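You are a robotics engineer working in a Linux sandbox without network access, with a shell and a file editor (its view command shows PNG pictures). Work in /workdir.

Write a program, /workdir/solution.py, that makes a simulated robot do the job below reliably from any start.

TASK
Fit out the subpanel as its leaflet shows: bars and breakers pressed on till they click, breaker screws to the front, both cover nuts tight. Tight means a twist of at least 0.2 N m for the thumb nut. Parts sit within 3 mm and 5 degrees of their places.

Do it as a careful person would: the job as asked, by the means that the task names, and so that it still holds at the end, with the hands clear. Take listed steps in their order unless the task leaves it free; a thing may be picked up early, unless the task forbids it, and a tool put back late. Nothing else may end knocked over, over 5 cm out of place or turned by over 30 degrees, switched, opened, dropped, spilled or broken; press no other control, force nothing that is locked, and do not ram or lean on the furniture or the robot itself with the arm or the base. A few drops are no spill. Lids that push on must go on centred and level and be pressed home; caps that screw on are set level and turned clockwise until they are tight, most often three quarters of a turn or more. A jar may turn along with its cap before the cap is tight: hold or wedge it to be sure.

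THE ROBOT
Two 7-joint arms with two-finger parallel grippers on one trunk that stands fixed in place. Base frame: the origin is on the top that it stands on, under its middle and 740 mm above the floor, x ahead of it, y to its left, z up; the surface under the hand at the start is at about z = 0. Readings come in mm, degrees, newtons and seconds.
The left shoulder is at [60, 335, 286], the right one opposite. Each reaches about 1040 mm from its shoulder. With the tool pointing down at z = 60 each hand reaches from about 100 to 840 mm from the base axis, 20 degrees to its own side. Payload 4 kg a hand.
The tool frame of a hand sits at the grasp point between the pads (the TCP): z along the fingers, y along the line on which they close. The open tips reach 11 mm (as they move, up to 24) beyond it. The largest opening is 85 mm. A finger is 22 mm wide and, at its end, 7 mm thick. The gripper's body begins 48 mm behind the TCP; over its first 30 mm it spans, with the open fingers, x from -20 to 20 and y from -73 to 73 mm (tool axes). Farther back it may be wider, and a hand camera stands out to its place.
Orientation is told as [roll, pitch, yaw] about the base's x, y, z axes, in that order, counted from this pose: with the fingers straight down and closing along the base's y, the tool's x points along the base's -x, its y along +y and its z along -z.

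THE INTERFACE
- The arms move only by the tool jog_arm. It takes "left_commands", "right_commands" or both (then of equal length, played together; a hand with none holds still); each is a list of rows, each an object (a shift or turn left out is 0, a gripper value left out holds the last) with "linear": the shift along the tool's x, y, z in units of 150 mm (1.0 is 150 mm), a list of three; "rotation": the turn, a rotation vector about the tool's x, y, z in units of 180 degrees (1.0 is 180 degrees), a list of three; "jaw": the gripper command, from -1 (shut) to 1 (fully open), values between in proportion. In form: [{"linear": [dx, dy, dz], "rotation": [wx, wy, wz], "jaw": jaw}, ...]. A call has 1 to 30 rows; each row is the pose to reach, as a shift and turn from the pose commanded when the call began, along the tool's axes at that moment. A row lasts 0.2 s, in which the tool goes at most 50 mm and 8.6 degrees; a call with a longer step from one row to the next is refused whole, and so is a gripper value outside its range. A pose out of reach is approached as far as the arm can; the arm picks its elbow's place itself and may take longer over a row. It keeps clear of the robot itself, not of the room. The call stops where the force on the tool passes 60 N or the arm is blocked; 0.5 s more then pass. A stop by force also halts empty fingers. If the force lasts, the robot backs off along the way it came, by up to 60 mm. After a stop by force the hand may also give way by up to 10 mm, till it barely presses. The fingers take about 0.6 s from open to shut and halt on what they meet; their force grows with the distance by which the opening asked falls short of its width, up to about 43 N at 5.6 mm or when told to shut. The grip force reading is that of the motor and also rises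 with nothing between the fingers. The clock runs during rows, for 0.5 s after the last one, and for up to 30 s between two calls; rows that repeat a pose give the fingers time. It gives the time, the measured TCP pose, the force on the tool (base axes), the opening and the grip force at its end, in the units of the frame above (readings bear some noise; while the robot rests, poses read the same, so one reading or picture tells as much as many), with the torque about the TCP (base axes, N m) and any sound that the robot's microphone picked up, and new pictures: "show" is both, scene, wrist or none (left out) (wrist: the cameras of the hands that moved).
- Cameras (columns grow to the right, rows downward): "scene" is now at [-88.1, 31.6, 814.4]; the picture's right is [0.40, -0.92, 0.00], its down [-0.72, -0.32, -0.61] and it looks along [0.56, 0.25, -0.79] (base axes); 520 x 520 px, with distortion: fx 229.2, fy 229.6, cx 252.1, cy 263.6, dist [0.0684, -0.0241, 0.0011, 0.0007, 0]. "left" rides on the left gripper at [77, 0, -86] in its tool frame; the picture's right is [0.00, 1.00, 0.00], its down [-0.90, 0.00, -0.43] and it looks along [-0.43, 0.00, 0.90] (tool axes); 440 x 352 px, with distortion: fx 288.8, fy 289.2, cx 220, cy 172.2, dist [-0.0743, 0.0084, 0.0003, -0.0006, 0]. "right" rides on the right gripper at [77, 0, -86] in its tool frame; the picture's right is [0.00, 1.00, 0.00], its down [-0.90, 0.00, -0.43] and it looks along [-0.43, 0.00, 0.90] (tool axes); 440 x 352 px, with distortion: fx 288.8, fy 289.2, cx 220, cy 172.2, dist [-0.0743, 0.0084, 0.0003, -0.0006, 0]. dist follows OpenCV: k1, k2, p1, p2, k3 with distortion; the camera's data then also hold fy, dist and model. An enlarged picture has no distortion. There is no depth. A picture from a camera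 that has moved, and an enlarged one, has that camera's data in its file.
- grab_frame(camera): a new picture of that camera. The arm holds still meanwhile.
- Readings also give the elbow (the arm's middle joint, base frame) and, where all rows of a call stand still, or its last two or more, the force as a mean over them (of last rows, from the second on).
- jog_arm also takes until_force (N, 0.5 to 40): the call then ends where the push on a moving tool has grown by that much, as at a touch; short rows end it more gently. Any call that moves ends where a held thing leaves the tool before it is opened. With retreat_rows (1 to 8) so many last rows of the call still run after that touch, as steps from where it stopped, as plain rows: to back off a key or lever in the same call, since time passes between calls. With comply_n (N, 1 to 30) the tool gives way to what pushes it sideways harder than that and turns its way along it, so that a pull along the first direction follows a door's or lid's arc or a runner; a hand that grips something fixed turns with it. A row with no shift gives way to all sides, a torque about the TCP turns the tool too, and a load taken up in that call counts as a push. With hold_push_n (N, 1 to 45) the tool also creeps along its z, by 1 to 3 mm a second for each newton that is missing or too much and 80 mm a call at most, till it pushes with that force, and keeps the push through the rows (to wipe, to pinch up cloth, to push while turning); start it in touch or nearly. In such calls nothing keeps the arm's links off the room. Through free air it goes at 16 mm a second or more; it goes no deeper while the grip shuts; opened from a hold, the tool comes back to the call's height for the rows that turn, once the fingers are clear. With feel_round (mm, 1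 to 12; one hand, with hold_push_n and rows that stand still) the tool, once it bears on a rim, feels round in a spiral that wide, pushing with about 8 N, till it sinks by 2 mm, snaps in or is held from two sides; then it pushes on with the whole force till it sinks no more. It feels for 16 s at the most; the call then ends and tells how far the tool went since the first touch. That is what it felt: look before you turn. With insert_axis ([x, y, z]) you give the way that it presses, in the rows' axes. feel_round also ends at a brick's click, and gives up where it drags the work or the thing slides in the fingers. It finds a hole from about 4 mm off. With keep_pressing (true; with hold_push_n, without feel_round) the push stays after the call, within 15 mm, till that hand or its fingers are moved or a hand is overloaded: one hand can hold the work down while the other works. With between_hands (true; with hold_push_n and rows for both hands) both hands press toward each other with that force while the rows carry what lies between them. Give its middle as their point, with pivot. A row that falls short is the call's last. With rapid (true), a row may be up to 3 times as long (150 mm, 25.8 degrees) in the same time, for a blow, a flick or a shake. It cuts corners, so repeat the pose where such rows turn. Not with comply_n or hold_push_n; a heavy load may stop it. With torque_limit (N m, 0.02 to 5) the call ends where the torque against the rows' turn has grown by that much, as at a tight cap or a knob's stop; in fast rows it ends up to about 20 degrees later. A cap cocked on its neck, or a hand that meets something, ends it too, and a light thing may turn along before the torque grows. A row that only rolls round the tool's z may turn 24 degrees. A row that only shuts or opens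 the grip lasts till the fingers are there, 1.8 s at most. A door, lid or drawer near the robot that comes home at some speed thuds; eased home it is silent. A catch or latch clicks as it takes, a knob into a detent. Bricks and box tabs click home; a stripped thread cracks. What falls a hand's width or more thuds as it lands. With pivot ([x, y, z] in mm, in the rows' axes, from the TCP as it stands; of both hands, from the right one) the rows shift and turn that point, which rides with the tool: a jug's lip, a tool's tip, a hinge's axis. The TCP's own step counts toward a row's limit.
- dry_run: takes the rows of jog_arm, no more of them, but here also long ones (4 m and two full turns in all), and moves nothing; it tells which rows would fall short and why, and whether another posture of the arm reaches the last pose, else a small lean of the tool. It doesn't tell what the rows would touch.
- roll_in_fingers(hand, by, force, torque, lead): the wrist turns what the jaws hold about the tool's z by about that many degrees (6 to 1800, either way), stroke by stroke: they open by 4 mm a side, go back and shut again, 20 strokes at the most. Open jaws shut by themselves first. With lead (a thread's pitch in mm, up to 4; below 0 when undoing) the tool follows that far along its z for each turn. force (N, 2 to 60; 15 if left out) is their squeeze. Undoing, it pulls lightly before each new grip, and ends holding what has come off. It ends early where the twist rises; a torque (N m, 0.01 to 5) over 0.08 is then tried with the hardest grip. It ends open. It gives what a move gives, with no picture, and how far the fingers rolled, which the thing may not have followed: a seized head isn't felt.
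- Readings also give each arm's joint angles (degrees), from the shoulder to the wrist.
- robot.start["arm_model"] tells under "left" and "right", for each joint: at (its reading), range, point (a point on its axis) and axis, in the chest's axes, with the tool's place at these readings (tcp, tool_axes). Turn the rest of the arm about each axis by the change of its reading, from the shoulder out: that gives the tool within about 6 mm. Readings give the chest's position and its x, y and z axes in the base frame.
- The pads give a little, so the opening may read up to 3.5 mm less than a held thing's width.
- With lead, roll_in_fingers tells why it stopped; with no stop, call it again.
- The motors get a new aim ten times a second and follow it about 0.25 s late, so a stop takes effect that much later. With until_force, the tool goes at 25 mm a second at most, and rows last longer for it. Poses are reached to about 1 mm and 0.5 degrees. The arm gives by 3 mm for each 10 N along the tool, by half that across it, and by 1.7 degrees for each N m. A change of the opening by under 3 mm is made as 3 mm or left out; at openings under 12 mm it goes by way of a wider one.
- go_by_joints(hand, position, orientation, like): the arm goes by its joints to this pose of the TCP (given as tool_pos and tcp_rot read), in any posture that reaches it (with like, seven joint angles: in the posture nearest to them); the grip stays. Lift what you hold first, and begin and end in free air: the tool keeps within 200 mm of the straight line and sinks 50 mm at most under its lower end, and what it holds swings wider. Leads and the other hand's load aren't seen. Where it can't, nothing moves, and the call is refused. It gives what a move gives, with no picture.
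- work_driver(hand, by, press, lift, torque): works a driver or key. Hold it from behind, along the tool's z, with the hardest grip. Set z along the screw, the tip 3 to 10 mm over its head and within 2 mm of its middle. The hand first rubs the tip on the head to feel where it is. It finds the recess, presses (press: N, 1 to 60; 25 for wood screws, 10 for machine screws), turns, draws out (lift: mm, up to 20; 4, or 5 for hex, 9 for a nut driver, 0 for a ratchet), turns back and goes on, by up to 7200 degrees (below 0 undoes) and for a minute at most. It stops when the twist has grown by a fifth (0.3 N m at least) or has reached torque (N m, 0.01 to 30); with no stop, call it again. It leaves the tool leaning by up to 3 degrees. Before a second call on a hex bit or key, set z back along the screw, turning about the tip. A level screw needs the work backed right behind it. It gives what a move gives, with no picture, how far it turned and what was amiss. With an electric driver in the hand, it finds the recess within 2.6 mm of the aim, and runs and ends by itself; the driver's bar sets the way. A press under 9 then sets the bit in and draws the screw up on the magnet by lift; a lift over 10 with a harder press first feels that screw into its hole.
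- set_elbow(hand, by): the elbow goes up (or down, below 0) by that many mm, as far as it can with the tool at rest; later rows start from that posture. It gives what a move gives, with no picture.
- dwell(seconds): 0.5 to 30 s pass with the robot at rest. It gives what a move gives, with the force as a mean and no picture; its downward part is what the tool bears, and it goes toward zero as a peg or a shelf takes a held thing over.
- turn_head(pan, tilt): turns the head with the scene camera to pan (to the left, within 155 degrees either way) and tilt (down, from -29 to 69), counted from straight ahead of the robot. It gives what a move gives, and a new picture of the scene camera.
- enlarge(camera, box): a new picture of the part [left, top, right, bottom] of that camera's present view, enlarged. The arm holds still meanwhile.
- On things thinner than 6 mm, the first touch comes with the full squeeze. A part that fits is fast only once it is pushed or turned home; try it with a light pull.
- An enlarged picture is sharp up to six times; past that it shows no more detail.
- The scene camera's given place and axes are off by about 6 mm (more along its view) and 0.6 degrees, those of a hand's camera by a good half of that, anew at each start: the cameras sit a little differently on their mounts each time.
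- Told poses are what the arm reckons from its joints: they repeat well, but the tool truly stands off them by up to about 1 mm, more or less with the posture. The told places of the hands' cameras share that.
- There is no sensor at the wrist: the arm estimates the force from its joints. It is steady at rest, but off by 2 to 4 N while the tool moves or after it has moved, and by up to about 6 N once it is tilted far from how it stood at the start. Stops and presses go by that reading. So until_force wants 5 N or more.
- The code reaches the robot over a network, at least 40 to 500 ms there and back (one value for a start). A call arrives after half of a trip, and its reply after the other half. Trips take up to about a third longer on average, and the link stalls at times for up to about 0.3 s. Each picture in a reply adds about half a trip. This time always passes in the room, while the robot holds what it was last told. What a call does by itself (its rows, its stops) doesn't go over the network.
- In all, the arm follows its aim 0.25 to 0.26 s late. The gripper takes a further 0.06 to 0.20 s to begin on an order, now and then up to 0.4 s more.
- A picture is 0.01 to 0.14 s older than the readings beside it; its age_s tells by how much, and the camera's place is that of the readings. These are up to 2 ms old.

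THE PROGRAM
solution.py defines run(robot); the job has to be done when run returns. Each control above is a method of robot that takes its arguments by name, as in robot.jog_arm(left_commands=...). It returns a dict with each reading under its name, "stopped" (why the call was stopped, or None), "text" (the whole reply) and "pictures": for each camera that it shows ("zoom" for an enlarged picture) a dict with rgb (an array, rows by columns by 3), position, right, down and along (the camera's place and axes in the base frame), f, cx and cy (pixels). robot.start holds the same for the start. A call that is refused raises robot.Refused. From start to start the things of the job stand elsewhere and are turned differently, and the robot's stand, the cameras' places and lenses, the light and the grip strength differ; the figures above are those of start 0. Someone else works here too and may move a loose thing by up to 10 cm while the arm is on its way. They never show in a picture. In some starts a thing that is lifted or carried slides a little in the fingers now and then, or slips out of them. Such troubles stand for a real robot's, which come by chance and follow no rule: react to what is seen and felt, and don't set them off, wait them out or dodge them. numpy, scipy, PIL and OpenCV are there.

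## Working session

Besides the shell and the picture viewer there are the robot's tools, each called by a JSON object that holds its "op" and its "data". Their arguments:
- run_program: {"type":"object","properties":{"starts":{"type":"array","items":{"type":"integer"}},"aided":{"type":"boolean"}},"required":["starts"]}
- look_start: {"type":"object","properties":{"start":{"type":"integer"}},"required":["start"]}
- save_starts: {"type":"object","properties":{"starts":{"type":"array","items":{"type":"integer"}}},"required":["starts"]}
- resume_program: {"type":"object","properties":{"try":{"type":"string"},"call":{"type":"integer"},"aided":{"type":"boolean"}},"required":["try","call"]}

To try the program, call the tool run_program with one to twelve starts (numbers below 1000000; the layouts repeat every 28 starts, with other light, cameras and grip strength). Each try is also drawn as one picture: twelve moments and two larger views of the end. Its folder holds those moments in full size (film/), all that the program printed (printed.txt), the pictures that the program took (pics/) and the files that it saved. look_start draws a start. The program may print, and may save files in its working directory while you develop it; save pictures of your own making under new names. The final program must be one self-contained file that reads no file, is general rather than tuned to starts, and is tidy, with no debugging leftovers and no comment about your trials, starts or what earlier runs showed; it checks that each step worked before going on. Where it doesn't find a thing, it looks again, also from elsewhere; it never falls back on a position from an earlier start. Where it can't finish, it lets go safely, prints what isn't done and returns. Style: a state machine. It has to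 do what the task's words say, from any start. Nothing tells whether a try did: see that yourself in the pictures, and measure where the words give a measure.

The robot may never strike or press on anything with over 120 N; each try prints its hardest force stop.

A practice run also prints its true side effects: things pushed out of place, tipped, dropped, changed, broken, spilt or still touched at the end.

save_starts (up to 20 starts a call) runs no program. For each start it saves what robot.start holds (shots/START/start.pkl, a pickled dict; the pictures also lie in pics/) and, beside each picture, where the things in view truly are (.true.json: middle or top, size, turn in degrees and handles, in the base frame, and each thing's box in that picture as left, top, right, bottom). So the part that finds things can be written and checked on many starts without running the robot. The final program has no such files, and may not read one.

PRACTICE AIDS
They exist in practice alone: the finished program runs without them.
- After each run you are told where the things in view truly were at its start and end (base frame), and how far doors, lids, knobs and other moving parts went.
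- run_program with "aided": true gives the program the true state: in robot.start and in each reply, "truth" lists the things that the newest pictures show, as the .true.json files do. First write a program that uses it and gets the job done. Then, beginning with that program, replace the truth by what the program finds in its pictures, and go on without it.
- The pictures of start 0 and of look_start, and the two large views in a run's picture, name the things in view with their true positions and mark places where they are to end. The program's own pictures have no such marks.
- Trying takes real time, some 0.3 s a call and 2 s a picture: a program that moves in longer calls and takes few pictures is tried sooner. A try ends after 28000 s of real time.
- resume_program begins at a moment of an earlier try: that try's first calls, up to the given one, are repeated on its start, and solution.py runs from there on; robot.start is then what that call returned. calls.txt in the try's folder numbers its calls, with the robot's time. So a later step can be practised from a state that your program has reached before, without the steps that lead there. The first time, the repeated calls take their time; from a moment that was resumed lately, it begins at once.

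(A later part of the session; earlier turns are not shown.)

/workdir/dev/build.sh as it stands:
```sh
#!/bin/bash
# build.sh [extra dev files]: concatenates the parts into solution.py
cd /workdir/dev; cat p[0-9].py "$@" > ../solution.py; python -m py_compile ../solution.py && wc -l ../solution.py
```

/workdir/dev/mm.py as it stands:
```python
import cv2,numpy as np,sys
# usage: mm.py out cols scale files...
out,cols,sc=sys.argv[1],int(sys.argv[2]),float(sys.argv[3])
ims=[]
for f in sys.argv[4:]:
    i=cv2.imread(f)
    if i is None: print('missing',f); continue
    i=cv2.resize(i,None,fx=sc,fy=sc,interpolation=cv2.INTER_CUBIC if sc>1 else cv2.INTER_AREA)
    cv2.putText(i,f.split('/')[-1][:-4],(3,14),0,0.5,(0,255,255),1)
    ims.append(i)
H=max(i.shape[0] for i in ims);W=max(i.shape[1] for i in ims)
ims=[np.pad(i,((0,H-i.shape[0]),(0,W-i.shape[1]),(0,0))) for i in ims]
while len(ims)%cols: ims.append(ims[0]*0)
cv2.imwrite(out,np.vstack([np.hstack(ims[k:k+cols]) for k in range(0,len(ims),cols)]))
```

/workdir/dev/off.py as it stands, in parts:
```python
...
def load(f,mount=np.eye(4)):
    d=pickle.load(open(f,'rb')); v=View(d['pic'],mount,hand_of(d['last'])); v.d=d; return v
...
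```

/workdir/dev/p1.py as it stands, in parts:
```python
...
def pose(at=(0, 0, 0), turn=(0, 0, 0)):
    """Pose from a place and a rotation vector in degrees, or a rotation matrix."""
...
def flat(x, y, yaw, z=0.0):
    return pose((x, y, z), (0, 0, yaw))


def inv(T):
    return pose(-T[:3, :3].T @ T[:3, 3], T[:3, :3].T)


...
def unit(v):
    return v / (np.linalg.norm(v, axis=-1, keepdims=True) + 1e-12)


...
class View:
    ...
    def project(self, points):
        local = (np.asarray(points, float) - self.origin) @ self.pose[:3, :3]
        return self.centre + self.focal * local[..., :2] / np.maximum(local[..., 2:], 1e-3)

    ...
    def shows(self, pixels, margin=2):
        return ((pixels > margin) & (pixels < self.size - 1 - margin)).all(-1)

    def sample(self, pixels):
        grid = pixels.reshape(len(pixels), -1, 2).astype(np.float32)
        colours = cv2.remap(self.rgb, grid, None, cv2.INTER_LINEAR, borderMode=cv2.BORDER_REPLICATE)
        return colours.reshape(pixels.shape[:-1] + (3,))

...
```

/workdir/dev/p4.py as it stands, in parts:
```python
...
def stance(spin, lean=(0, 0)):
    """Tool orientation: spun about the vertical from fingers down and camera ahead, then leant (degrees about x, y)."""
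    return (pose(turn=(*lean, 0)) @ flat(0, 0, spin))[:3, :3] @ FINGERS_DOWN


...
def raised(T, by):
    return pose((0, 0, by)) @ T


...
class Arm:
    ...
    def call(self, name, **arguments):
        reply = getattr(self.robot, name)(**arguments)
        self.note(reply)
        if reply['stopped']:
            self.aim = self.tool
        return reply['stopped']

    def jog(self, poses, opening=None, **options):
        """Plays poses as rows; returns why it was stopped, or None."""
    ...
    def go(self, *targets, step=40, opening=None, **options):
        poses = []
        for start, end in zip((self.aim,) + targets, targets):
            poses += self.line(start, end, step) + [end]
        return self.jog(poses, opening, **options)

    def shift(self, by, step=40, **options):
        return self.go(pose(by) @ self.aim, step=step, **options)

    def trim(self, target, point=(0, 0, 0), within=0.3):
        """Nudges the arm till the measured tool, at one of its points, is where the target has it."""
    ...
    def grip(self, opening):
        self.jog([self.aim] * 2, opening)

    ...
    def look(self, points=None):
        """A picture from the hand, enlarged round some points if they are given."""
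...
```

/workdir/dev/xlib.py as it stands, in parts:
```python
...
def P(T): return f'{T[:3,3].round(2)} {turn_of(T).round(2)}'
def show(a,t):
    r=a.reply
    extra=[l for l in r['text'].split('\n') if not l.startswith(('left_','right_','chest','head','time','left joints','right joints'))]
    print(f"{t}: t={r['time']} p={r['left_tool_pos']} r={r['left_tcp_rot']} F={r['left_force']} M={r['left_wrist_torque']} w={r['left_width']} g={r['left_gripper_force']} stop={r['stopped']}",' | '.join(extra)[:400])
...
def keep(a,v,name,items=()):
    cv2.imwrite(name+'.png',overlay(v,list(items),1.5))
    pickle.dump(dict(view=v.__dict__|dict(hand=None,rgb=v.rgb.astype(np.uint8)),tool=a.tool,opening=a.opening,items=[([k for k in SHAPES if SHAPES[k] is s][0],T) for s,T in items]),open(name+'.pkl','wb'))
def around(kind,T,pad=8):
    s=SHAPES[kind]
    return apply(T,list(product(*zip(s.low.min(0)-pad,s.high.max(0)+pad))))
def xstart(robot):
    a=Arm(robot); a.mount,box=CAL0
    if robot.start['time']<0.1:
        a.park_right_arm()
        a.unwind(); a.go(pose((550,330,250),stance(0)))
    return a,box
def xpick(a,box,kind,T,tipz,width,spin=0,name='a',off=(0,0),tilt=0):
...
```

```bash
cd /workdir; grep -v "^hover\|^down\|^trim\|^grip\|^lift" runs/015_start0/printed.txt | cut -c1-170
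```

```text
grommet [664.26 410.97   0.29] [-0.09  0.02 -2.07] 0.9506172839506173
in hand change [-0.15 -0.24 -0.33] [ 0.21  0.33 -0.05] 1.0 box change at goal [-0.3  -0.37  0.05] [-0.    0.   -0.03] 0.5434782608695652
grommet (1, 0) from [ 1.  -0.2 31.1] to [ 0.4 -0.5 24.3] [ 1.6 -1.5  0.7]
grommet (-1, 0) from [-1.1  0.4 30.9] to [-0.4  0.2  0.1] [2.4 0.9 1.8]
grommet (1.7, 0) from [ 1.6 -0.3 30.4] to [0.3 0.  1.9] [-1.9 -1.5  0.7]
grommet (-1.7, 0) from [-1.7  0.1 31.7] to [-0.2 -0.2  6. ] [ 2.  -0.6 -0.2]
grommet (2.5, 0) from [ 2.3 -0.  31.4] to [0.4 0.6 0.1] [ 1.2 -0.5  0.7]
grommet (0, 1) from [ 0.1  0.8 30.7] to [-0.2  0.6  0. ] [ 0.8 -1.3  0.8]
grommet (0, -1) from [ 0.1 -1.2 30.1] to [-0.3 -0.2  0.1] [0.7 0.  1.4]
grommet (0, 1.7) from [ 0.4  1.7 30.9] to [-0.2  0.7  0.1] [ 1.6 -0.6  0.9]
grommet (0, -1.7) from [-0.2 -1.7 30.7] to [-0.1 -0.2  0. ] [0.3 1.  1. ]
grommet (0, 2.5) from [ 0.3  2.6 31.1] to [ 0.1  2.4 27.8] [ 1.8 -1.1  2.1]
grommet final [-0.4  0.2 -0.3]
touch: t=214.2 p=[621.0, 371.9, 46.6] r=[-0.1, 0.2, -95.0] F=[1.5, -1.0, 1.8] M=[0.3, 0.31, 0.15] w=0.0 g=32.4 stop=stopped in row 6 (left hand): the force on the tool ch
press: t=215.4 p=[621.2, 371.9, 46.6] r=[0.0, 0.1, -95.1] F=[0.0, -1.7, 5.2] M=[0.37, 0.35, 0.18] w=0.0 g=32.8 stop=None 
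drag: t=218.6 p=[622.0, 353.1, 46.5] r=[0.2, 0.3, -95.0] F=[0.7, 0.1, 5.1] M=[0.42, 0.21, 0.0] w=0.0 g=33.1 stop=None 
[622.51 352.72   0.  ] [  0.     0.   172.59]
ground bar [621.72 352.81   0.55] [-0.07 -0.07 -6.35] 0.8621621621621621
in hand change [-0.48  0.63  0.46] [ 2.14 -1.08  0.06] 0.23918575063613232 box change at goal [-0.17 -0.59  0.14] [-0.05  0.07 -0.01] 0.8632478632478633
ground bar (1, 0) from [ 1.3  0.  12.2] to [ 1.  -0.4 -5.1] [ 1.8 -0.3 -0.1]
ground bar (-1, 0) from [-1.1 -0.1 11.8] to [-0.6 -0.2 -4.6] [0.9 1.3 1.9]
ground bar (1.7, 0) from [ 1.6  0.2 11.9] to [ 0.9  0.  -5.6] [ 0.8 -1.3  2.8]
ground bar (-1.7, 0) from [-1.5  0.  11.8] to [-2.  -0.4 -4.9] [ 1.4 -0.2  2.9]
ground bar (2.5, 0) from [ 2.4 -0.3 12.7] to [ 2.5 -0.7 -4.7] [ 2.8 -0.1 -1.4]
ground bar (0, 1) from [-0.4  0.9 12.9] to [ 0.3  0.5 -4.7] [ 1.5 -0.4  0.4]
ground bar (0, -1) from [-0.1 -1.4 11.6] to [ 0.2 -1.  -5.5] [-1.1 -0.6  0.8]
ground bar (0, 1.7) from [ 0.2  1.4 11.8] to [ 0.4  1.3 -5.1] [ 1.8 -1.5  0.4]
ground bar (0, -1.7) from [ 0.1 -1.9 11.9] to [ 0.3 -1.6 -5.5] [ 2.  -1.4  1.1]
ground bar (0, 2.5) from [ 0.2  2.4 11.8] to [ 0.3  2.  -5. ] [ 2.2 -1.4  1. ]
ground bar final [ 0.3  0.  -4.7]
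press: t=324.8 p=[485.0, 268.2, 37.1] r=[0.6, -0.1, -178.5] F=[-7.2, -1.3, 34.7] M=[1.31, -0.2, 0.32] w=32.7 g=25.0 stop=None 
blue [797.94 249.18  -0.05] [ 0.02 -0.04  5.58] 0.9721115537848606
in hand change [-0.82 -0.68 -0.95] [ 0.09  0.21 -0.02] 0.8140495867768595 box change at goal [-0.14 -0.26 -0.15] [-0.03  0.08  0.01] 0.7928388746803069
blue (1, 0) from [ 1.1 -0.1 12.3] to [-0.   0.5  0.2] [0.2 0.4 1.1]
blue (-1, 0) from [-1.2  0.3 13.1] to [-0.1 -0.1  0.3] [ 1.5 -2.8  0.7]
blue (1.7, 0) from [ 2.1  0.  12.8] to [0.2 0.2 0.2] [ 0.6 -1.   1.4]
blue (-1.7, 0) from [-2.1 -0.1 12.9] to [-0.7  0.   0.3] [0.  0.4 0.8]
blue (2.5, 0) from [ 2.5 -0.1 12.3] to [2.4 0.3 9. ] [-0.6 -0.8  0. ]
blue (0, 1) from [ 0.3  1.1 12.6] to [-0.5  0.4  0.1] [ 0.5 -0.8 -0.8]
blue (0, -1) from [-0.2 -1.2 12.7] to [-0.3 -0.4  0.3] [ 0.9 -1.2  0.1]
blue (0, 1.7) from [ 0.3  1.4 13.7] to [-0.4  0.4  0.2] [ 1.1 -0.8  1.6]
blue (0, -1.7) from [-0.3 -2.  12.6] to [-0.2 -0.4  0.2] [-0.2  0.1  2.3]
blue (0, 2.5) from [ 0.   2.5 12.4] to [-0.2  2.7  8.7] [ 0.  -0.4  0.5]
blue final [-0.3  0.2  0.2]
press: t=425.1 p=[531.1, 193.0, 82.3] r=[0.2, 15.1, 179.9] F=[-0.7, 0.2, 6.0] M=[-0.01, 0.21, 0.1] w=43.9 g=42.6 stop=None 
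press: t=426.4 p=[531.1, 192.9, 82.2] r=[0.1, 15.1, 179.9] F=[-2.9, 0.8, 11.9] M=[0.02, 0.29, 0.12] w=43.9 g=42.7 stop=None 
press: t=427.8 p=[530.9, 192.7, 81.2] r=[0.1, 15.1, 179.9] F=[-4.9, -0.4, 15.6] M=[0.15, 0.37, 0.12] w=43.9 g=42.2 stop=None heard: snap
nut [462.45 405.92   0.03] [ 0.    0.01 -0.01] 0.75
in hand change [0. 0. 0.] [0. 0. 0.] 0.0 box change at goal [-0.06 -0.25 -0.25] [ 0.02  0.04 -0.05] 0.8789473684210526
nut (1, 0) from [ 1.  -0.1 14.1] to [ 1.5 -0.   7.1] [ 1.4 -0.8  1.2]
nut (-1, 0) from [-1.3 -0.2 13.9] to [-1.2 -0.1  7.2] [ 0.5 -1.4  1.3]
nut (1.7, 0) from [ 1.8  0.1 13.8] to [ 2.1 -0.2  7.1] [ 0.7 -0.1  1.7]
nut (-1.7, 0) from [-1.5  0.3 14.3] to [-2.3 -0.3  7.3] [ 0.  -0.2  1.5]
nut (2.5, 0) from [ 2.4 -0.2 13.5] to [ 3.  -0.2  7.2] [ 1.2 -0.6  0.5]
nut (0, 1) from [ 0.3  0.9 13.6] to [0.8 1.  7. ] [ 2.1 -2.   1.9]
nut (0, -1) from [-0.  -1.7 13.2] to [-0.6 -1.2  7.1] [ 2.3 -1.8  0.9]
nut (0, 1.7) from [ 0.3  1.6 14.4] to [0.5 1.4 7.2] [ 2.  -0.5  2.5]
nut (0, -1.7) from [-0.3 -1.4 14. ] to [ 0.2 -1.6  7. ] [ 0.  -0.5  1.1]
nut (0, 2.5) from [-0.4  2.5 14.4] to [0.  2.7 7.1] [-1.3 -0.8  1.8]
nut final [ 0.2 -0.5  7.3]
```

```bash
cd /workdir/runs/015_start0; grep -A7 "^ground bar \[" printed.txt | cut -c1-220; ls film; python ../../dev/mm.py ../../tmp/m.png 3 0.7 drag.png n_pre.png n_hover.png u_pre.png u_hover.png y_hover.png
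```

```text
ground bar [621.72 352.81   0.55] [-0.07 -0.07 -6.35] 0.8621621621621621
down: t=231.4 p=[622.0, 353.0, 45.0] r=[0.1, 0.3, 173.9] F=[1.0, -0.3, 1.8] M=[0.05, 0.08, 0.09] w=29.0 g=0.0 stop=stopped in row 8 (left hand): the force on the tool changed by as much as was asked; the commanded pose n
trim: t=239.5 p=[621.9, 355.3, 23.9] r=[0.2, 0.2, 174.6] F=[13.0, 12.8, 12.9] M=[0.3, 0.23, 0.33] w=32.7 g=7.8 stop=None 
grip: t=241.0 p=[619.8, 355.1, 23.9] r=[0.4, 0.0, 174.8] F=[12.2, 11.9, 12.9] M=[0.05, 0.46, 0.36] w=32.7 g=25.2 stop=None 
lift: t=242.5 p=[610.5, 343.4, 80.6] r=[1.0, -1.1, 173.6] F=[-0.1, 0.0, -0.5] M=[0.15, 0.09, -0.03] w=32.7 g=24.8 stop=stopped in row 4 (left hand): the held thing left the tool; the commanded pose is now the measured on
hover: t=246.8 p=[482.0, 269.3, 60.4] r=[0.3, -0.2, -179.1] F=[1.6, -1.1, 1.5] M=[0.13, 0.27, -0.01] w=32.7 g=24.3 stop=None 
in hand change [-0.48  0.63  0.46] [ 2.14 -1.08  0.06] 0.23918575063613232 box change at goal [-0.17 -0.59  0.14] [-0.05  0.07 -0.01] 0.8632478632478633
ground bar (1, 0) from [ 1.3  0.  12.2] to [ 1.  -0.4 -5.1] [ 1.8 -0.3 -0.1]
00_109s.png
01_129s.png
02_146s.png
03_173s.png
04_204s.png
05_228s.png
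06_267s.png
07_297s.png
08_350s.png
09_409s.png
10_454s.png
11_520s.png
```

View /workdir/tmp/m.png

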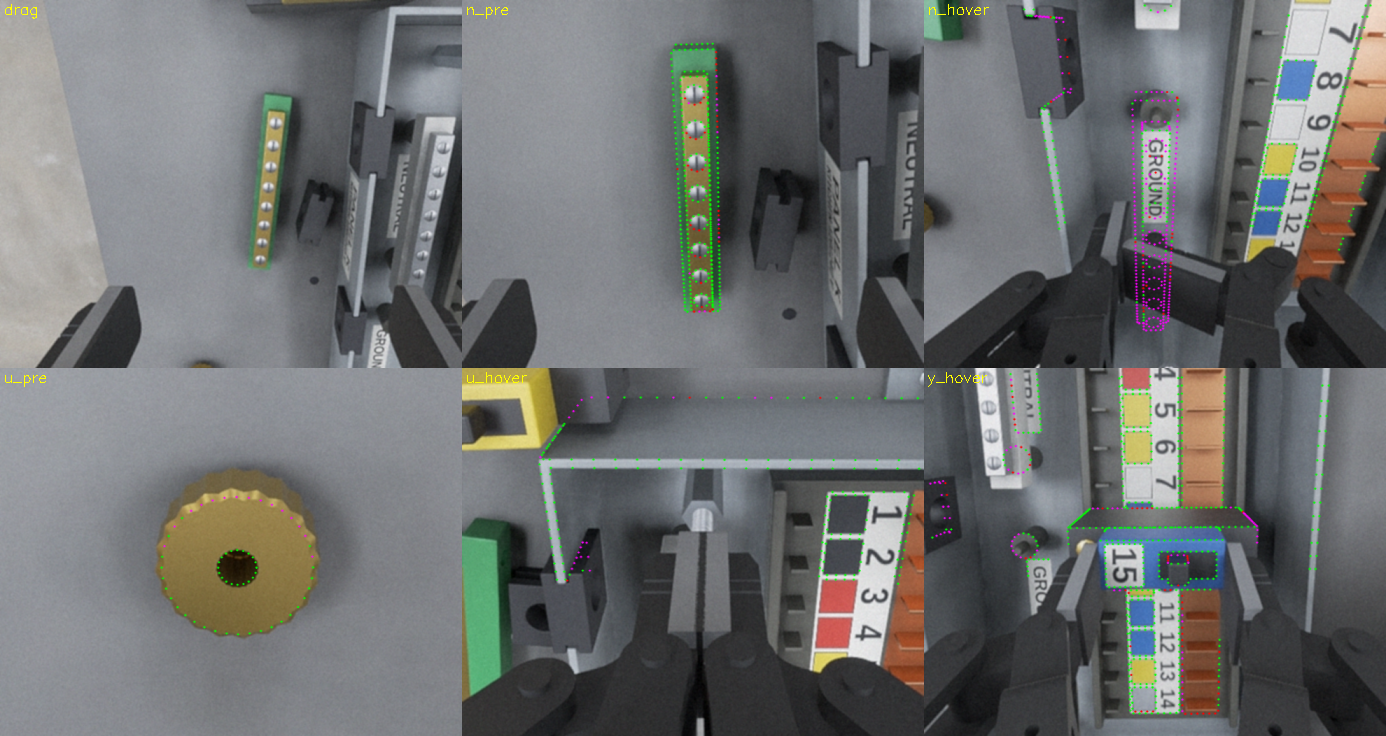

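View /workdir/runs/015_start0/film.png

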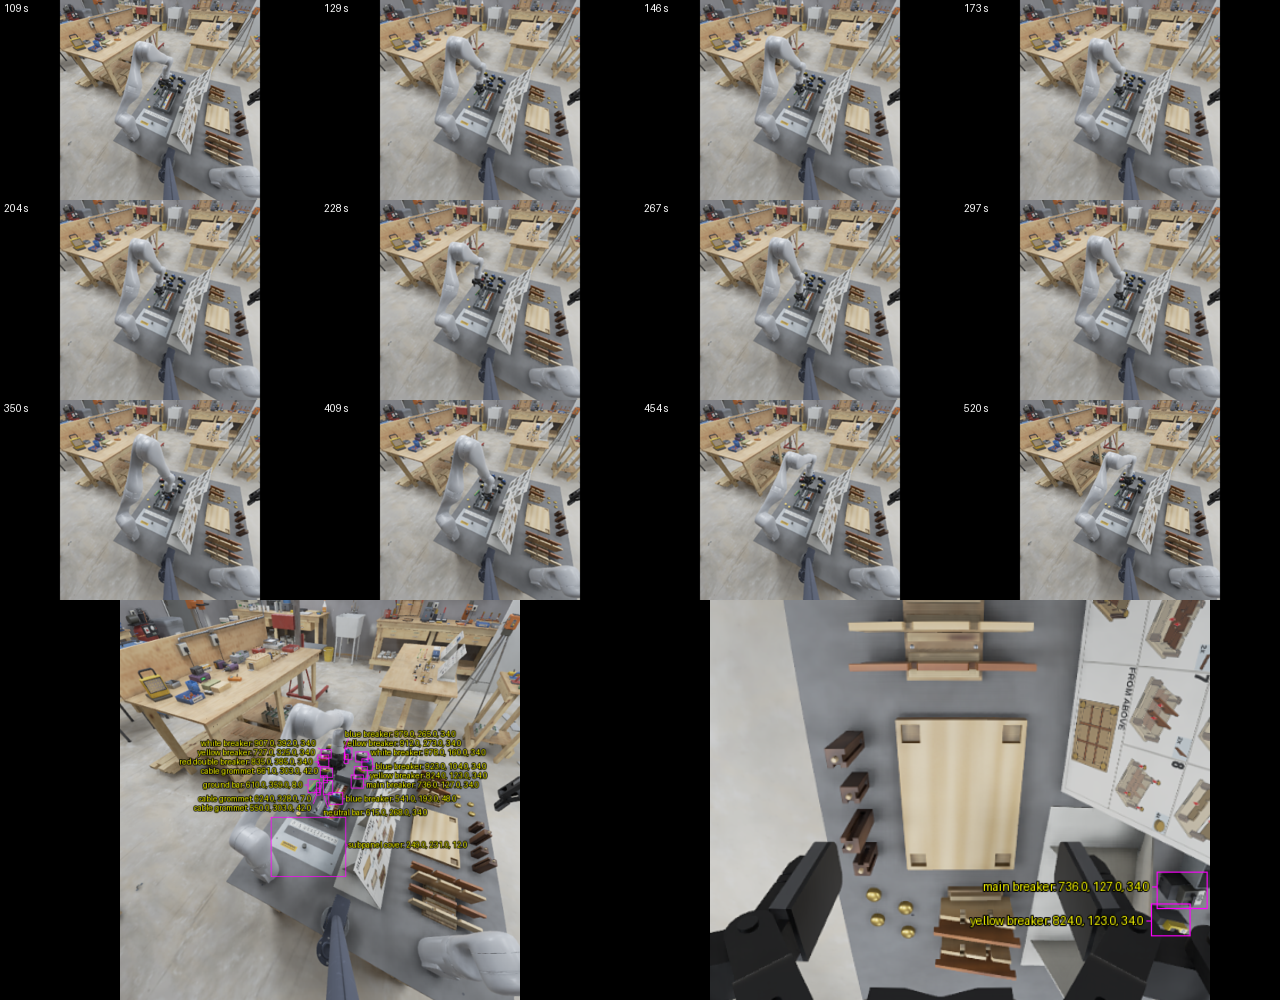

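```bash
cd /workdir
for s in 0 2 6 11 13 18 19; do ls -l --time-style=full-iso runs/007_start$s/c0.png runs/007_start$s/c3z.png | awk '{printf "%s ", $7} END {print ""}'; done; cd dev; cat > t5.py <<'EOF'
from off import *
cal=pickle.load(open('../tmp/cal.pkl','rb'))
ims=[]
for s in (0,2,6,11,13,18,19):
    m,box=cal[s]
    row=[]
    for n,x0 in (('s1',200),('s2',400),('s3',700)):
        v=load(f'../runs/007_start{s}/{n}.pkl',m)
        x,y=np.meshgrid(np.arange(x0,x0+400,1.),np.arange(160,-20,-1.))
        px=v.project(np.dstack([x,y,0*x])); im=v.sample(px)*v.shows(px)[...,None]
        im=im.astype(np.uint8)[...,::-1].copy()
        for yy in (100,80,60,40): im[160-yy,::6]=(0,0,255)
        row.append(im[:150])
    ims.append(np.hstack(row))
cv2.imwrite('../tmp/m.png',np.vstack(ims))
EOF
python t5.py
```

```text
18:35:43.082795504 18:36:07.306796390 
18:35:18.842794619 18:35:40.702795418 
18:35:18.030794589 18:35:38.522795338 
18:35:18.886794620 18:35:42.866795497 
18:35:19.214794632 18:35:42.034795466 
18:35:43.674795526 18:36:09.006796452 
18:35:43.042795503 18:36:04.998796306 
```

View /workdir/tmp/m.png

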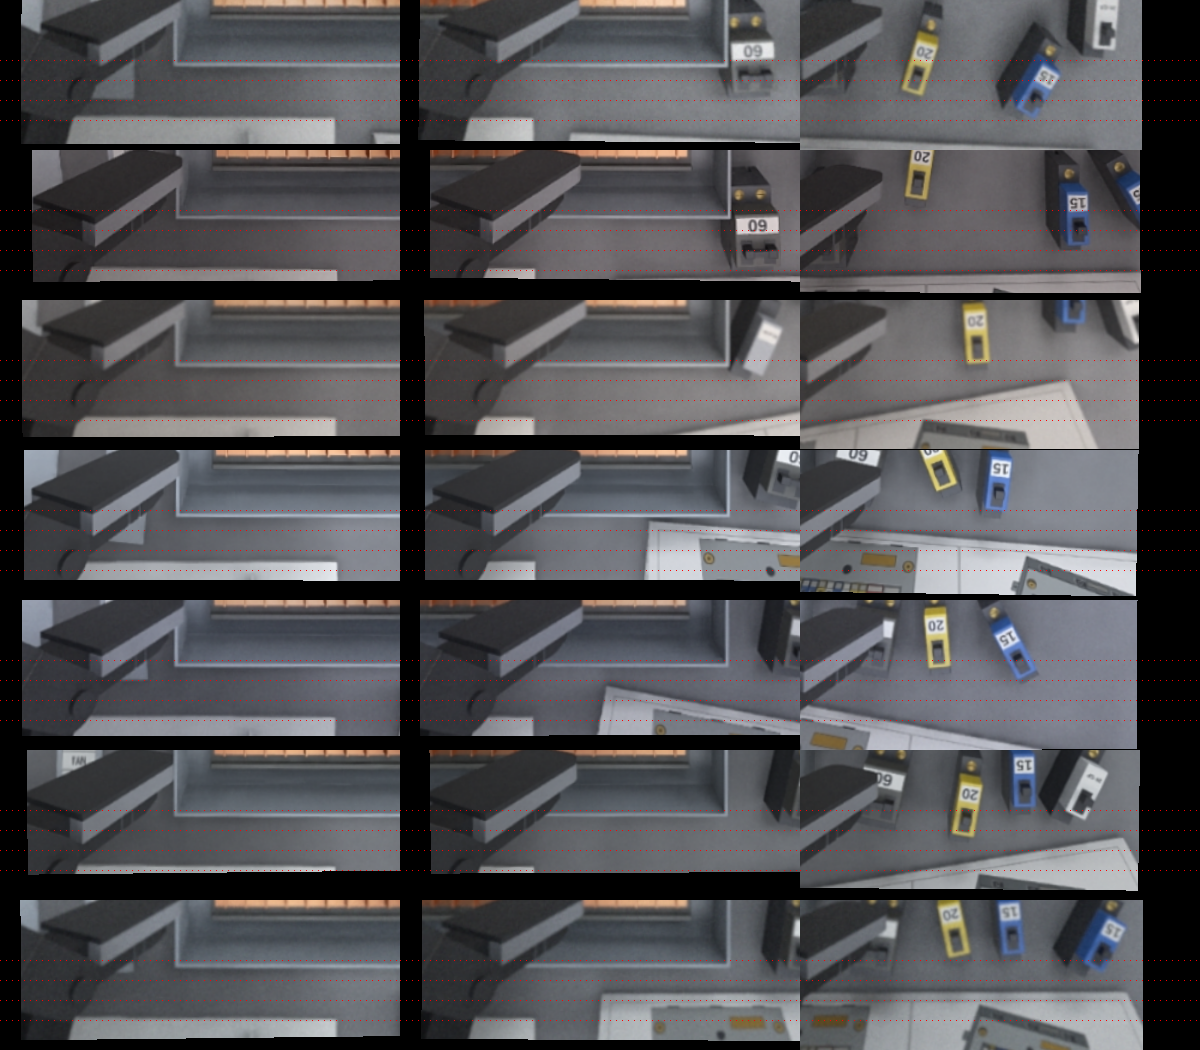

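```bash
cd /workdir; tail -12 runs/014_start0/calls.txt | cut -c1-80; cat > dev/x5.py <<'EOF'
def run(robot):
    a,box=xstart(robot)
    a.trim(pose((696.4,259.2,88),stance(0))); show(a,'at')
    a.grip(0); show(a,'grip')
    for k in range(8):
        a.jog([a.aim@flat(0,0,1.5)]*3); print('turn',k,a.reply['left_tcp_rot'][2],a.reply['left_wrist_torque'],a.reply['left_width'],'crack' in a.reply['text'])
        if abs(a.reply['left_wrist_torque'][2])>0.7: break
    a.go(a.tool); a.grip(45); a.shift((0,0,70))
    for spin in (0,90):
        a.go(pose((470,375,150),stance(spin)),opening=16)
        for z in (48,36,24,18,12,4):
            a.go(pose((470,360 if spin==0 else 335,z+24.3),stance(spin)))
            a.shift((0,-50,0),step=5,until_force=6); print(spin,'d',round(58.3-(a.tool[2,3]-24.3),1),'out',round(a.tool[1,3]-305.2-(a.opening/2 if spin==0 else 0),1),a.opening)
            a.shift((0,8,0))
        a.shift((0,20,0)); a.shift((0,0,120))
    held=xpick(a,box,'nut',flat(377,345,0),5,25.7,name='u',tilt=0)
    goal=box@flat(-147,45,0,58.3)
    tgt=pose(goal[:3,3],stance(0))@pose(-held[:3,3])
    a.go(raised(tgt,60),raised(tgt,14)); a.trim(raised(tgt,14),held[:3,3],0.5); show(a,'trim')
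    a.shift((0,0,-14),step=3,until_force=6); show(a,'down'); print('   part',P(inv(goal)@a.tool@held))
    a.grip(38); c=pose(goal[:3,3]+(0,0,6+5+23.6),stance(0)); a.go(c); a.trim(c,within=0.5); show(a,'centred')
    v=a.look(around('nut',goal,15)); keep(a,v,'n_r0',[])
    for i in range(4):
        a.call('roll_in_fingers',hand='left',by=1800,force=15,lead=1.0,torque=0.45); show(a,'roll')
        v=a.look(around('nut',goal,15)); keep(a,v,f'n_r{i+1}',[])
        if a.reply['stopped']: break
    a.aim=a.tool; a.grip(0); show(a,'grip')
    for k in range(8):
        a.jog([a.aim@flat(0,0,1.5)]*3); print('turn',k,a.reply['left_tcp_rot'][2],a.reply['left_wrist_torque'],a.reply['left_width'],'crack' in a.reply['text'])
        if abs(a.reply['left_wrist_torque'][2])>0.7: break
EOF
dev/build.sh xlib.py x5.py
```

```text
183 280.9 s jog_arm
184 282.0 s jog_arm
185 284.5 s jog_arm
186 285.9 s jog_arm
187 334.7 s roll_in_fingers
188 334.9 s enlarge
189 406.8 s roll_in_fingers
190 407.1 s enlarge
191 469.5 s roll_in_fingers
192 469.8 s enlarge
193 481.6 s roll_in_fingers
194 481.8 s enlarge
739 ../solution.py
```

{"op": "resume_program", "data": {"try": "014_start0", "call": 193}}

```text
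start 0: the program crashed; ended at 475 s after 3 calls; force stops 0; side effects: none; picture: runs/016_start0/film.png
truly, at the start (base frame, mm): cable grommet middle [610.0, 326.0, 14.0], turned 166.0 degrees; cable grommet middle [665.0, 412.0, 14.0], turned 178.0 degrees; cable grommet middle [610.0, 439.0, 14.0], turned -169.0 degrees; subpanel cover middle [249.0, 231.0, 12.0], turned -92.0 degrees; neutral bar middle [467.0, 355.0, 12.0], turned -176.0 degrees; ground bar middle [622.0, 373.0, 12.0], turned 175.0 degrees; main breaker middle [736.0, 127.0, 34.0], turned -177.0 degrees; red double breaker middle [835.0, 385.0, 34.0], turned -166.0 degrees; yellow breaker middle [912.0, 273.0, 34.0], turned 155.0 degrees; yellow breaker middle [727.0, 325.0, 34.0], turned -178.0 degrees; white breaker middle [978.0, 160.0, 34.0], turned 176.0 degrees; blue breaker middle [799.0, 250.0, 34.0], turned -174.0 degrees; white breaker middle [907.0, 392.0, 34.0], turned -171.0 degrees; yellow breaker middle [824.0, 123.0, 34.0], turned 163.0 degrees; blue breaker middle [979.0, 265.0, 34.0], turned 152.0 degrees; blue breaker middle [923.0, 104.0, 34.0], turned 149.0 degrees
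truly, at the end (base frame, mm): cable grommet middle [610.0, 326.0, 14.0], turned 166.0 degrees; cable grommet middle [665.0, 412.0, 14.0], turned 178.0 degrees; cable grommet middle [661.0, 303.0, 42.0], turned 180.0 degrees; subpanel cover middle [550.0, 214.0, 68.0], turned 180.0 degrees; ground bar middle [622.0, 373.0, 12.0], turned 175.0 degrees; main breaker middle [664.0, 193.0, 48.0], turned 180.0 degrees; red double breaker middle [626.0, 193.0, 48.0], turned 180.0 degrees; yellow breaker middle [912.0, 273.0, 34.0], turned 155.0 degrees; yellow breaker middle [727.0, 325.0, 34.0], turned -178.0 degrees; white breaker middle [978.0, 160.0, 34.0], turned 176.0 degrees; blue breaker middle [799.0, 250.0, 34.0], turned -174.0 degrees; white breaker middle [907.0, 392.0, 34.0], turned -171.0 degrees; yellow breaker middle [824.0, 123.0, 34.0], turned 163.0 degrees; blue breaker middle [979.0, 265.0, 34.0], turned 152.0 degrees; blue breaker middle [923.0, 104.0, 34.0], turned 149.0 degrees; yellow breaker middle [984.0, 389.0, 34.0], turned -164.0 degrees
Traceback (most recent call last):
  File "solution.py", line 712, in run
    a.trim(pose((696.4,259.2,88),stance(0))); show(a,'at')
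    ~~~~~~^^^^^^^^^^^^^^^^^^^^^^^^^^^^^^^^^^
  File "solution.py", line 617, in trim
    self.jog([pose(pivot + 0.8 * miss, 0.8 * turn) @ pose(-pivot) @ self.aim] * 2)
    ~~~~~~~~^^^^^^^^^^^^^^^^^^^^^^^^^^^^^^^^^^^^^^^^^^^^^^^^^^^^^^^^^^^^^^^^^^^^^^
  File "solution.py", line 585, in jog
    stopped = self.call('jog_arm', left_commands=rows, **options)
  File "solution.py", line 570, in call
    reply = getattr(self.robot, name)(**arguments)
Refused: row 1 steps farther than a row can; nothing moved
```

```bash
cd /workdir; sed -i "s/    a.trim(pose((696.4,259.2,88),stance(0))); show(a,'at')/    show(a,'begin'); a.unwind(); a.go(pose((696.4,259.2,88),stance(0))); a.trim(pose((696.4,259.2,88),stance(0))); show(a,'at')/" dev/x5.py; dev/build.sh xlib.py x5.py
```

```text
739 ../solution.py
```

{"op": "resume_program", "data": {"try": "014_start0", "call": 193}}

```text
start 0: the program ran to its end; ended at 791 s after 102 calls; force stops 1, the hardest at 72 N; side effects: subpanel nut1 is still touched; picture: runs/017_start0/film.png
truly, at the start (base frame, mm): cable grommet middle [610.0, 326.0, 14.0], turned 166.0 degrees; cable grommet middle [665.0, 412.0, 14.0], turned 178.0 degrees; cable grommet middle [610.0, 439.0, 14.0], turned -169.0 degrees; subpanel cover middle [249.0, 231.0, 12.0], turned -92.0 degrees; neutral bar middle [467.0, 355.0, 12.0], turned -176.0 degrees; ground bar middle [622.0, 373.0, 12.0], turned 175.0 degrees; main breaker middle [736.0, 127.0, 34.0], turned -177.0 degrees; red double breaker middle [835.0, 385.0, 34.0], turned -166.0 degrees; yellow breaker middle [912.0, 273.0, 34.0], turned 155.0 degrees; yellow breaker middle [727.0, 325.0, 34.0], turned -178.0 degrees; white breaker middle [978.0, 160.0, 34.0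], turned 176.0 degrees; blue breaker middle [799.0, 250.0, 34.0], turned -174.0 degrees; white breaker middle [907.0, 392.0, 34.0], turned -171.0 degrees; yellow breaker middle [824.0, 123.0, 34.0], turned 163.0 degrees; blue breaker middle [979.0, 265.0, 34.0], turned 152.0 degrees; blue breaker middle [923.0, 104.0, 34.0], turned 149.0 degrees
truly, at the end (base frame, mm): cable grommet middle [610.0, 326.0, 14.0], turned 166.0 degrees; cable grommet middle [661.0, 303.0, 42.0], turned 180.0 degrees; subpanel cover middle [550.0, 214.0, 68.0], turned 180.0 degrees; ground bar middle [622.0, 373.0, 12.0], turned 175.0 degrees; main breaker middle [664.0, 193.0, 48.0], turned 180.0 degrees; red double breaker middle [626.0, 193.0, 48.0], turned 180.0 degrees; yellow breaker middle [912.0, 273.0, 34.0], turned 155.0 degrees; yellow breaker middle [727.0, 325.0, 34.0], turned -178.0 degrees; white breaker middle [978.0, 160.0, 34.0], turned 176.0 degrees; blue breaker middle [799.0, 250.0, 34.0], turned -174.0 degrees; white breaker middle [907.0, 392.0, 34.0], turned -171.0 degrees; yellow breaker middle [824.0, 123.0, 34.0], turned 163.0 degrees; blue breaker middle [979.0, 265.0, 34.0], turned 152.0 degrees; blue breaker middle [923.0, 104.0, 34.0], turned 149.0 degrees; yellow breaker middle [984.0, 389.0, 34.0], turned -164.0 degrees; blank filler middle [849.0, 287.0, 29.0], turned 173.0 degrees
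left hand): the force on the tool passed its limit at 72 N (the readings are from after the stop); the commanded pose is now the measured one
grip: t=587.9 p=[377.7, 345.2, 36.1] r=[0.9, 0.8, 179.7] F=[2.1, -1.2, 4.2] M=[-0.06, 0.46, -0.01] w=25.1 g=42.6 stop=None stops so far: 1, the hardest at 72 N
lift: t=589.9 p=[377.9, 343.9, 124.4] r=[0.8, 0.7, 179.6] F=[-0.2, -0.3, -1.6] M=[0.07, 0.07, 0.02] w=25.1 g=42.9 stop=None stops so far: 1, the hardest at 72 N
trim: t=594.4 p=[403.8, 258.6, 108.8] r=[-0.4, -0.1, 179.9] F=[0.7, 0.8, -0.6] M=[-0.03, 0.08, 0.01] w=25.1 g=43.4 stop=None stops so far: 1, the hardest at 72 N
down: t=596.1 p=[403.3, 259.6, 100.0] r=[-0.4, -0.2, 179.9] F=[0.7, -0.2, 1.0] M=[0.1, 0.25, 0.12] w=25.1 g=42.3 stop=stopped in row 5 (left hand): the force on the tool changed by as much as was asked; the commanded pose now lies on the row's line, as far along as the tool got stops so far: 1, the hardest at 72 N | stopped in row 5 (left hand): the force on the tool changed by as much as was asked; the commanded pose now lies on the row's line, as far along as the tool got
   part [-0.78  0.71  5.63] [1.29 1.   0.3 ]
centred: t=602.1 p=[402.8, 259.8, 93.3] r=[0.1, 0.0, 179.9] F=[1.5, -1.0, -1.7] M=[0.15, 0.17, -0.01] w=38.0 g=0.0 stop=None stops so far: 1, the hardest at 72 N
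roll: t=666.4 p=[402.8, 260.7, 91.7] r=[-0.7, -0.2, -60.1] F=[2.1, -1.0, 0.5] M=[0.17, 0.45, 0.11] w=38.0 g=0.0 stop=None stops so far: 1, the hardest at 72 N | fingers rolled: 960.0 | strokes: 6
roll: t=738.6 p=[403.0, 259.8, 90.1] r=[-0.2, 0.0, -60.7] F=[1.5, 0.5, 0.9] M=[-0.26, 0.21, 0.06] w=38.0 g=0.0 stop=None stops so far: 1, the hardest at 72 N | fingers rolled: 900.0 | strokes: 6
roll: t=777.7 p=[402.8, 259.5, 90.0] r=[0.4, 0.5, 35.7] F=[0.2, 0.4, 1.7] M=[-0.09, 0.11, 0.07] w=38.3 g=0.1 stop=the twist at the wrist rose to the torque asked for stops so far: 1, the hardest at 72 N | fingers rolled: 296.0 | strokes: 4 | stopped: the twist at the wrist rose to the torque asked for
grip: t=779.6 p=[402.8, 259.5, 90.0] r=[0.3, 0.5, 35.8] F=[0.3, 0.0, 2.0] M=[0.1, 0.19, 0.09] w=25.1 g=43.4 stop=None stops so far: 1, the hardest at 72 N
turn 0 35.0 [0.44, 0.1, 0.41] 25.7 False
turn 1 33.4 [-0.25, -0.11, 0.39] 25.7 False
turn 2 31.7 [0.08, -0.07, 0.18] 25.7 False
turn 3 30.4 [0.33, 0.03, 0.44] 25.7 False
turn 4 28.7 [0.36, 0.21, 0.18] 25.7 False
turn 5 27.3 [-0.22, 0.03, 0.17] 26.1 False
turn 6 25.9 [-0.13, 0.26, 0.09] 26.1 False
turn 7 24.3 [0.26, 0.28, 0.11] 26.1 False
```

```bash
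cd /workdir; cut -c1-230 runs/017_start0/printed.txt | head -34
```

```text
begin: t=474.2 p=[696.5, 259.4, 87.6] r=[0.1, 0.7, 55.3] F=[0.5, 0.8, -0.5] M=[-0.03, 0.13, 0.01] w=38.3 g=0.1 stop=None 
at: t=486.6 p=[696.7, 259.3, 87.2] r=[0.2, -0.1, 179.9] F=[3.0, -0.4, 0.3] M=[-0.13, 0.51, 0.06] w=38.3 g=0.0 stop=None 
grip: t=488.0 p=[696.6, 259.6, 88.0] r=[0.2, -0.1, 179.9] F=[0.2, 0.9, -0.3] M=[-0.21, 0.04, -0.07] w=25.7 g=42.0 stop=None 
turn 0 178.8 [0.05, 0.11, 0.15] 25.1 False
turn 1 177.4 [-0.45, 0.18, 0.16] 25.1 False
turn 2 176.1 [-0.08, 0.07, 0.02] 25.1 False
turn 3 174.6 [0.05, 0.14, 0.46] 25.1 False
turn 4 173.1 [0.14, 0.32, 0.25] 25.1 False
turn 5 171.6 [-0.35, 0.41, 0.36] 25.7 False
turn 6 170.0 [0.27, 0.09, 0.52] 25.7 False
turn 7 168.5 [0.04, -0.04, 0.18] 25.7 False
0 d 9.9 out 12.9 16.5
0 d 22.9 out 13.6 16.5
0 d 34.5 out 14.2 16.5
0 d 38.8 out 14.9 16.5
0 d 47.1 out 30.4 16.5
0 d 53.7 out 34.8 16.5
90 d 11.3 out 11.0 16.5
90 d 22.6 out 11.1 16.5
90 d 33.8 out 11.2 16.5
90 d 40.2 out 12.4 16.5
90 d 46.5 out 14.0 16.5
90 d 54.6 out 15.3 16.5
nut [376.77 344.93   0.  ] [-0.01  0.   -0.  ] 0.8333333333333334
down: t=579.5 p=[376.9, 345.2, 35.7] r=[-0.1, -0.1, -180.0] F=[1.1, -0.9, 0.8] M=[-0.05, 0.23, -0.06] w=39.9 g=0.2 stop=stopped in row 9 (left hand): the force on the tool changed by as much as was asked; the commanded pose now li
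trim: t=586.4 p=[377.5, 345.1, 33.9] r=[1.6, 1.0, 179.6] F=[0.6, 1.3, -0.4] M=[-0.13, 0.18, 0.07] w=39.9 g=0.1 stop=stopped in row 2 (left hand): the force on the tool passed its limit at 72 N (the readings are from after the stop
grip: t=587.9 p=[377.7, 345.2, 36.1] r=[0.9, 0.8, 179.7] F=[2.1, -1.2, 4.2] M=[-0.06, 0.46, -0.01] w=25.1 g=42.6 stop=None stops so far: 1, the hardest at 72 N
lift: t=589.9 p=[377.9, 343.9, 124.4] r=[0.8, 0.7, 179.6] F=[-0.2, -0.3, -1.6] M=[0.07, 0.07, 0.02] w=25.1 g=42.9 stop=None stops so far: 1, the hardest at 72 N
trim: t=594.4 p=[403.8, 258.6, 108.8] r=[-0.4, -0.1, 179.9] F=[0.7, 0.8, -0.6] M=[-0.03, 0.08, 0.01] w=25.1 g=43.4 stop=None stops so far: 1, the hardest at 72 N
down: t=596.1 p=[403.3, 259.6, 100.0] r=[-0.4, -0.2, 179.9] F=[0.7, -0.2, 1.0] M=[0.1, 0.25, 0.12] w=25.1 g=42.3 stop=stopped in row 5 (left hand): the force on the tool changed by as much as was asked; the commanded pose now lies
   part [-0.78  0.71  5.63] [1.29 1.   0.3 ]
centred: t=602.1 p=[402.8, 259.8, 93.3] r=[0.1, 0.0, 179.9] F=[1.5, -1.0, -1.7] M=[0.15, 0.17, -0.01] w=38.0 g=0.0 stop=None stops so far: 1, the hardest at 72 N
roll: t=666.4 p=[402.8, 260.7, 91.7] r=[-0.7, -0.2, -60.1] F=[2.1, -1.0, 0.5] M=[0.17, 0.45, 0.11] w=38.0 g=0.0 stop=None stops so far: 1, the hardest at 72 N | fingers rolled: 960.0 | strokes: 6
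roll: t=738.6 p=[403.0, 259.8, 90.1] r=[-0.2, 0.0, -60.7] F=[1.5, 0.5, 0.9] M=[-0.26, 0.21, 0.06] w=38.0 g=0.0 stop=None stops so far: 1, the hardest at 72 N | fingers rolled: 900.0 | strokes: 6
```

```bash
cd /workdir
ls runs | tail -3; cd runs/015_start0; python ../../dev/mm.py ../../tmp/m.png 2 1.0 ../010_start0/n_after.png ../017_start0/n_r3.png ../007_start0/s3a.png ../007_start0/s3b.png
```

```text
015_start0
016_start0
017_start0
```

View /workdir/tmp/m.png

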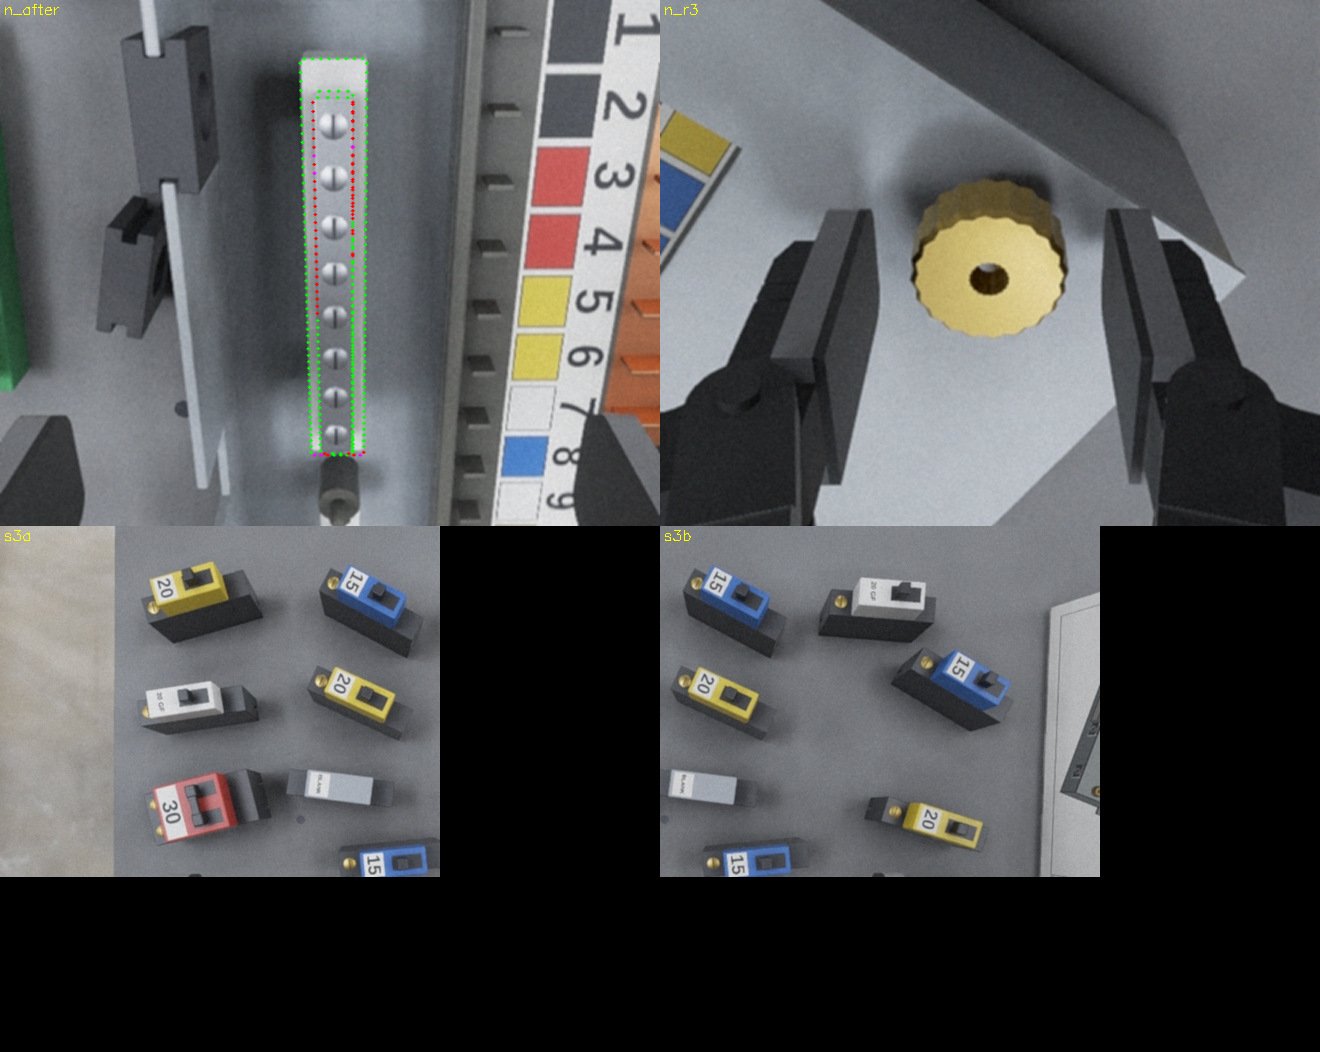

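```bash
cd /workdir/dev; cat > t6.py <<'EOF'
from off import *
cal=pickle.load(open('../tmp/cal.pkl','rb'))
for s,(xa,ya,xb,yb) in {11:(630,88,800,76),19:(600,67,1000,68),13:(585,73,780,42)}.items():
    m,box=cal[s]
    vs={n:load(f'../runs/007_start{s}/{n}.pkl',m) for n in ('s2','s3','c3','s3b','c1','s0')}
    d=unit(np.array([xb-xa,yb-ya,0.])); n=np.array([d[1],-d[0],0])
    for a,b in (('s2','s3'),('s2','c1'),('s3','c1')):
        out=[]
        for sl in np.arange(0.1,1.0,0.05):
            u,z=np.meshgrid(np.arange(0,330,1.),np.arange(2,70,1.))
            p=np.array([xa,ya,0])+u[...,None]*d+z[...,None]*(n*sl+(0,0,1))
            pa,pb=vs[a].project(p),vs[b].project(p); ok=vs[a].shows(pa)&vs[b].shows(pb)&(pa[...,1]<215)&(pb[...,1]<215)
            if ok.sum()<500: continue
            out.append((round(np.corrcoef(vs[a].sample(pa)[ok].mean(1),vs[b].sample(pb)[ok].mean(1))[0,1],2),round(sl,2),ok.sum()))
        print(s,a,b,sorted(out)[::-1][:2])
EOF
python t6.py; python - <<'EOF'
import json,numpy as np
c=json.load(open('/workdir/start0/pics/000_scene.json')); print({k:c[k] for k in c})
EOF
cd /workdir; python dev/mm.py tmp/m.png 2 1.3 shots/11/pics/*scene.png runs/007_start11/c3.png
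```

```text
11 s2 s3 [(np.float64(0.95), np.float64(0.35), np.int64(1655)), (np.float64(0.94), np.float64(0.4), np.int64(1604))]
11 s2 c1 [(np.float64(0.92), np.float64(0.35), np.int64(8607)), (np.float64(0.92), np.float64(0.3), np.int64(8976))]
11 s3 c1 [(np.float64(0.93), np.float64(0.3), np.int64(1170)), (np.float64(0.93), np.float64(0.25), np.int64(1168))]
19 s2 s3 [(np.float64(0.92), np.float64(0.35), np.int64(1727)), (np.float64(0.91), np.float64(0.4), np.int64(1674))]
19 s2 c1 [(np.float64(0.97), np.float64(0.4), np.int64(8537)), (np.float64(0.97), np.float64(0.35), np.int64(8902))]
19 s3 c1 [(np.float64(0.9), np.float64(0.3), np.int64(965)), (np.float64(0.9), np.float64(0.25), np.int64(965))]
13 s2 s3 [(np.float64(0.97), np.float64(0.2), np.int64(535)), (np.float64(0.97), np.float64(0.15), np.int64(569))]
13 s2 c1 [(np.float64(0.93), np.float64(0.25), np.int64(6471)), (np.float64(0.93), np.float64(0.2), np.int64(6821))]
13 s3 c1 [(np.float64(0.91), np.float64(0.35), np.int64(873)), (np.float64(0.91), np.float64(0.3), np.int64(901))]
{'position': [-88.1, 31.6, 814.4], 'right': [0.4019, -0.9157, 0.0], 'down': [-0.7237, -0.3176, -0.6127], 'along': [0.5611, 0.2462, -0.7903], 'f': 229.2, 'cx': 252.1, 'cy': 263.6, 'fy': 229.6, 'dist': [0.0684, -0.0241, 0.0011, 0.0007, 0], 'model': 'radial', 'age_s': 0.102}
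```

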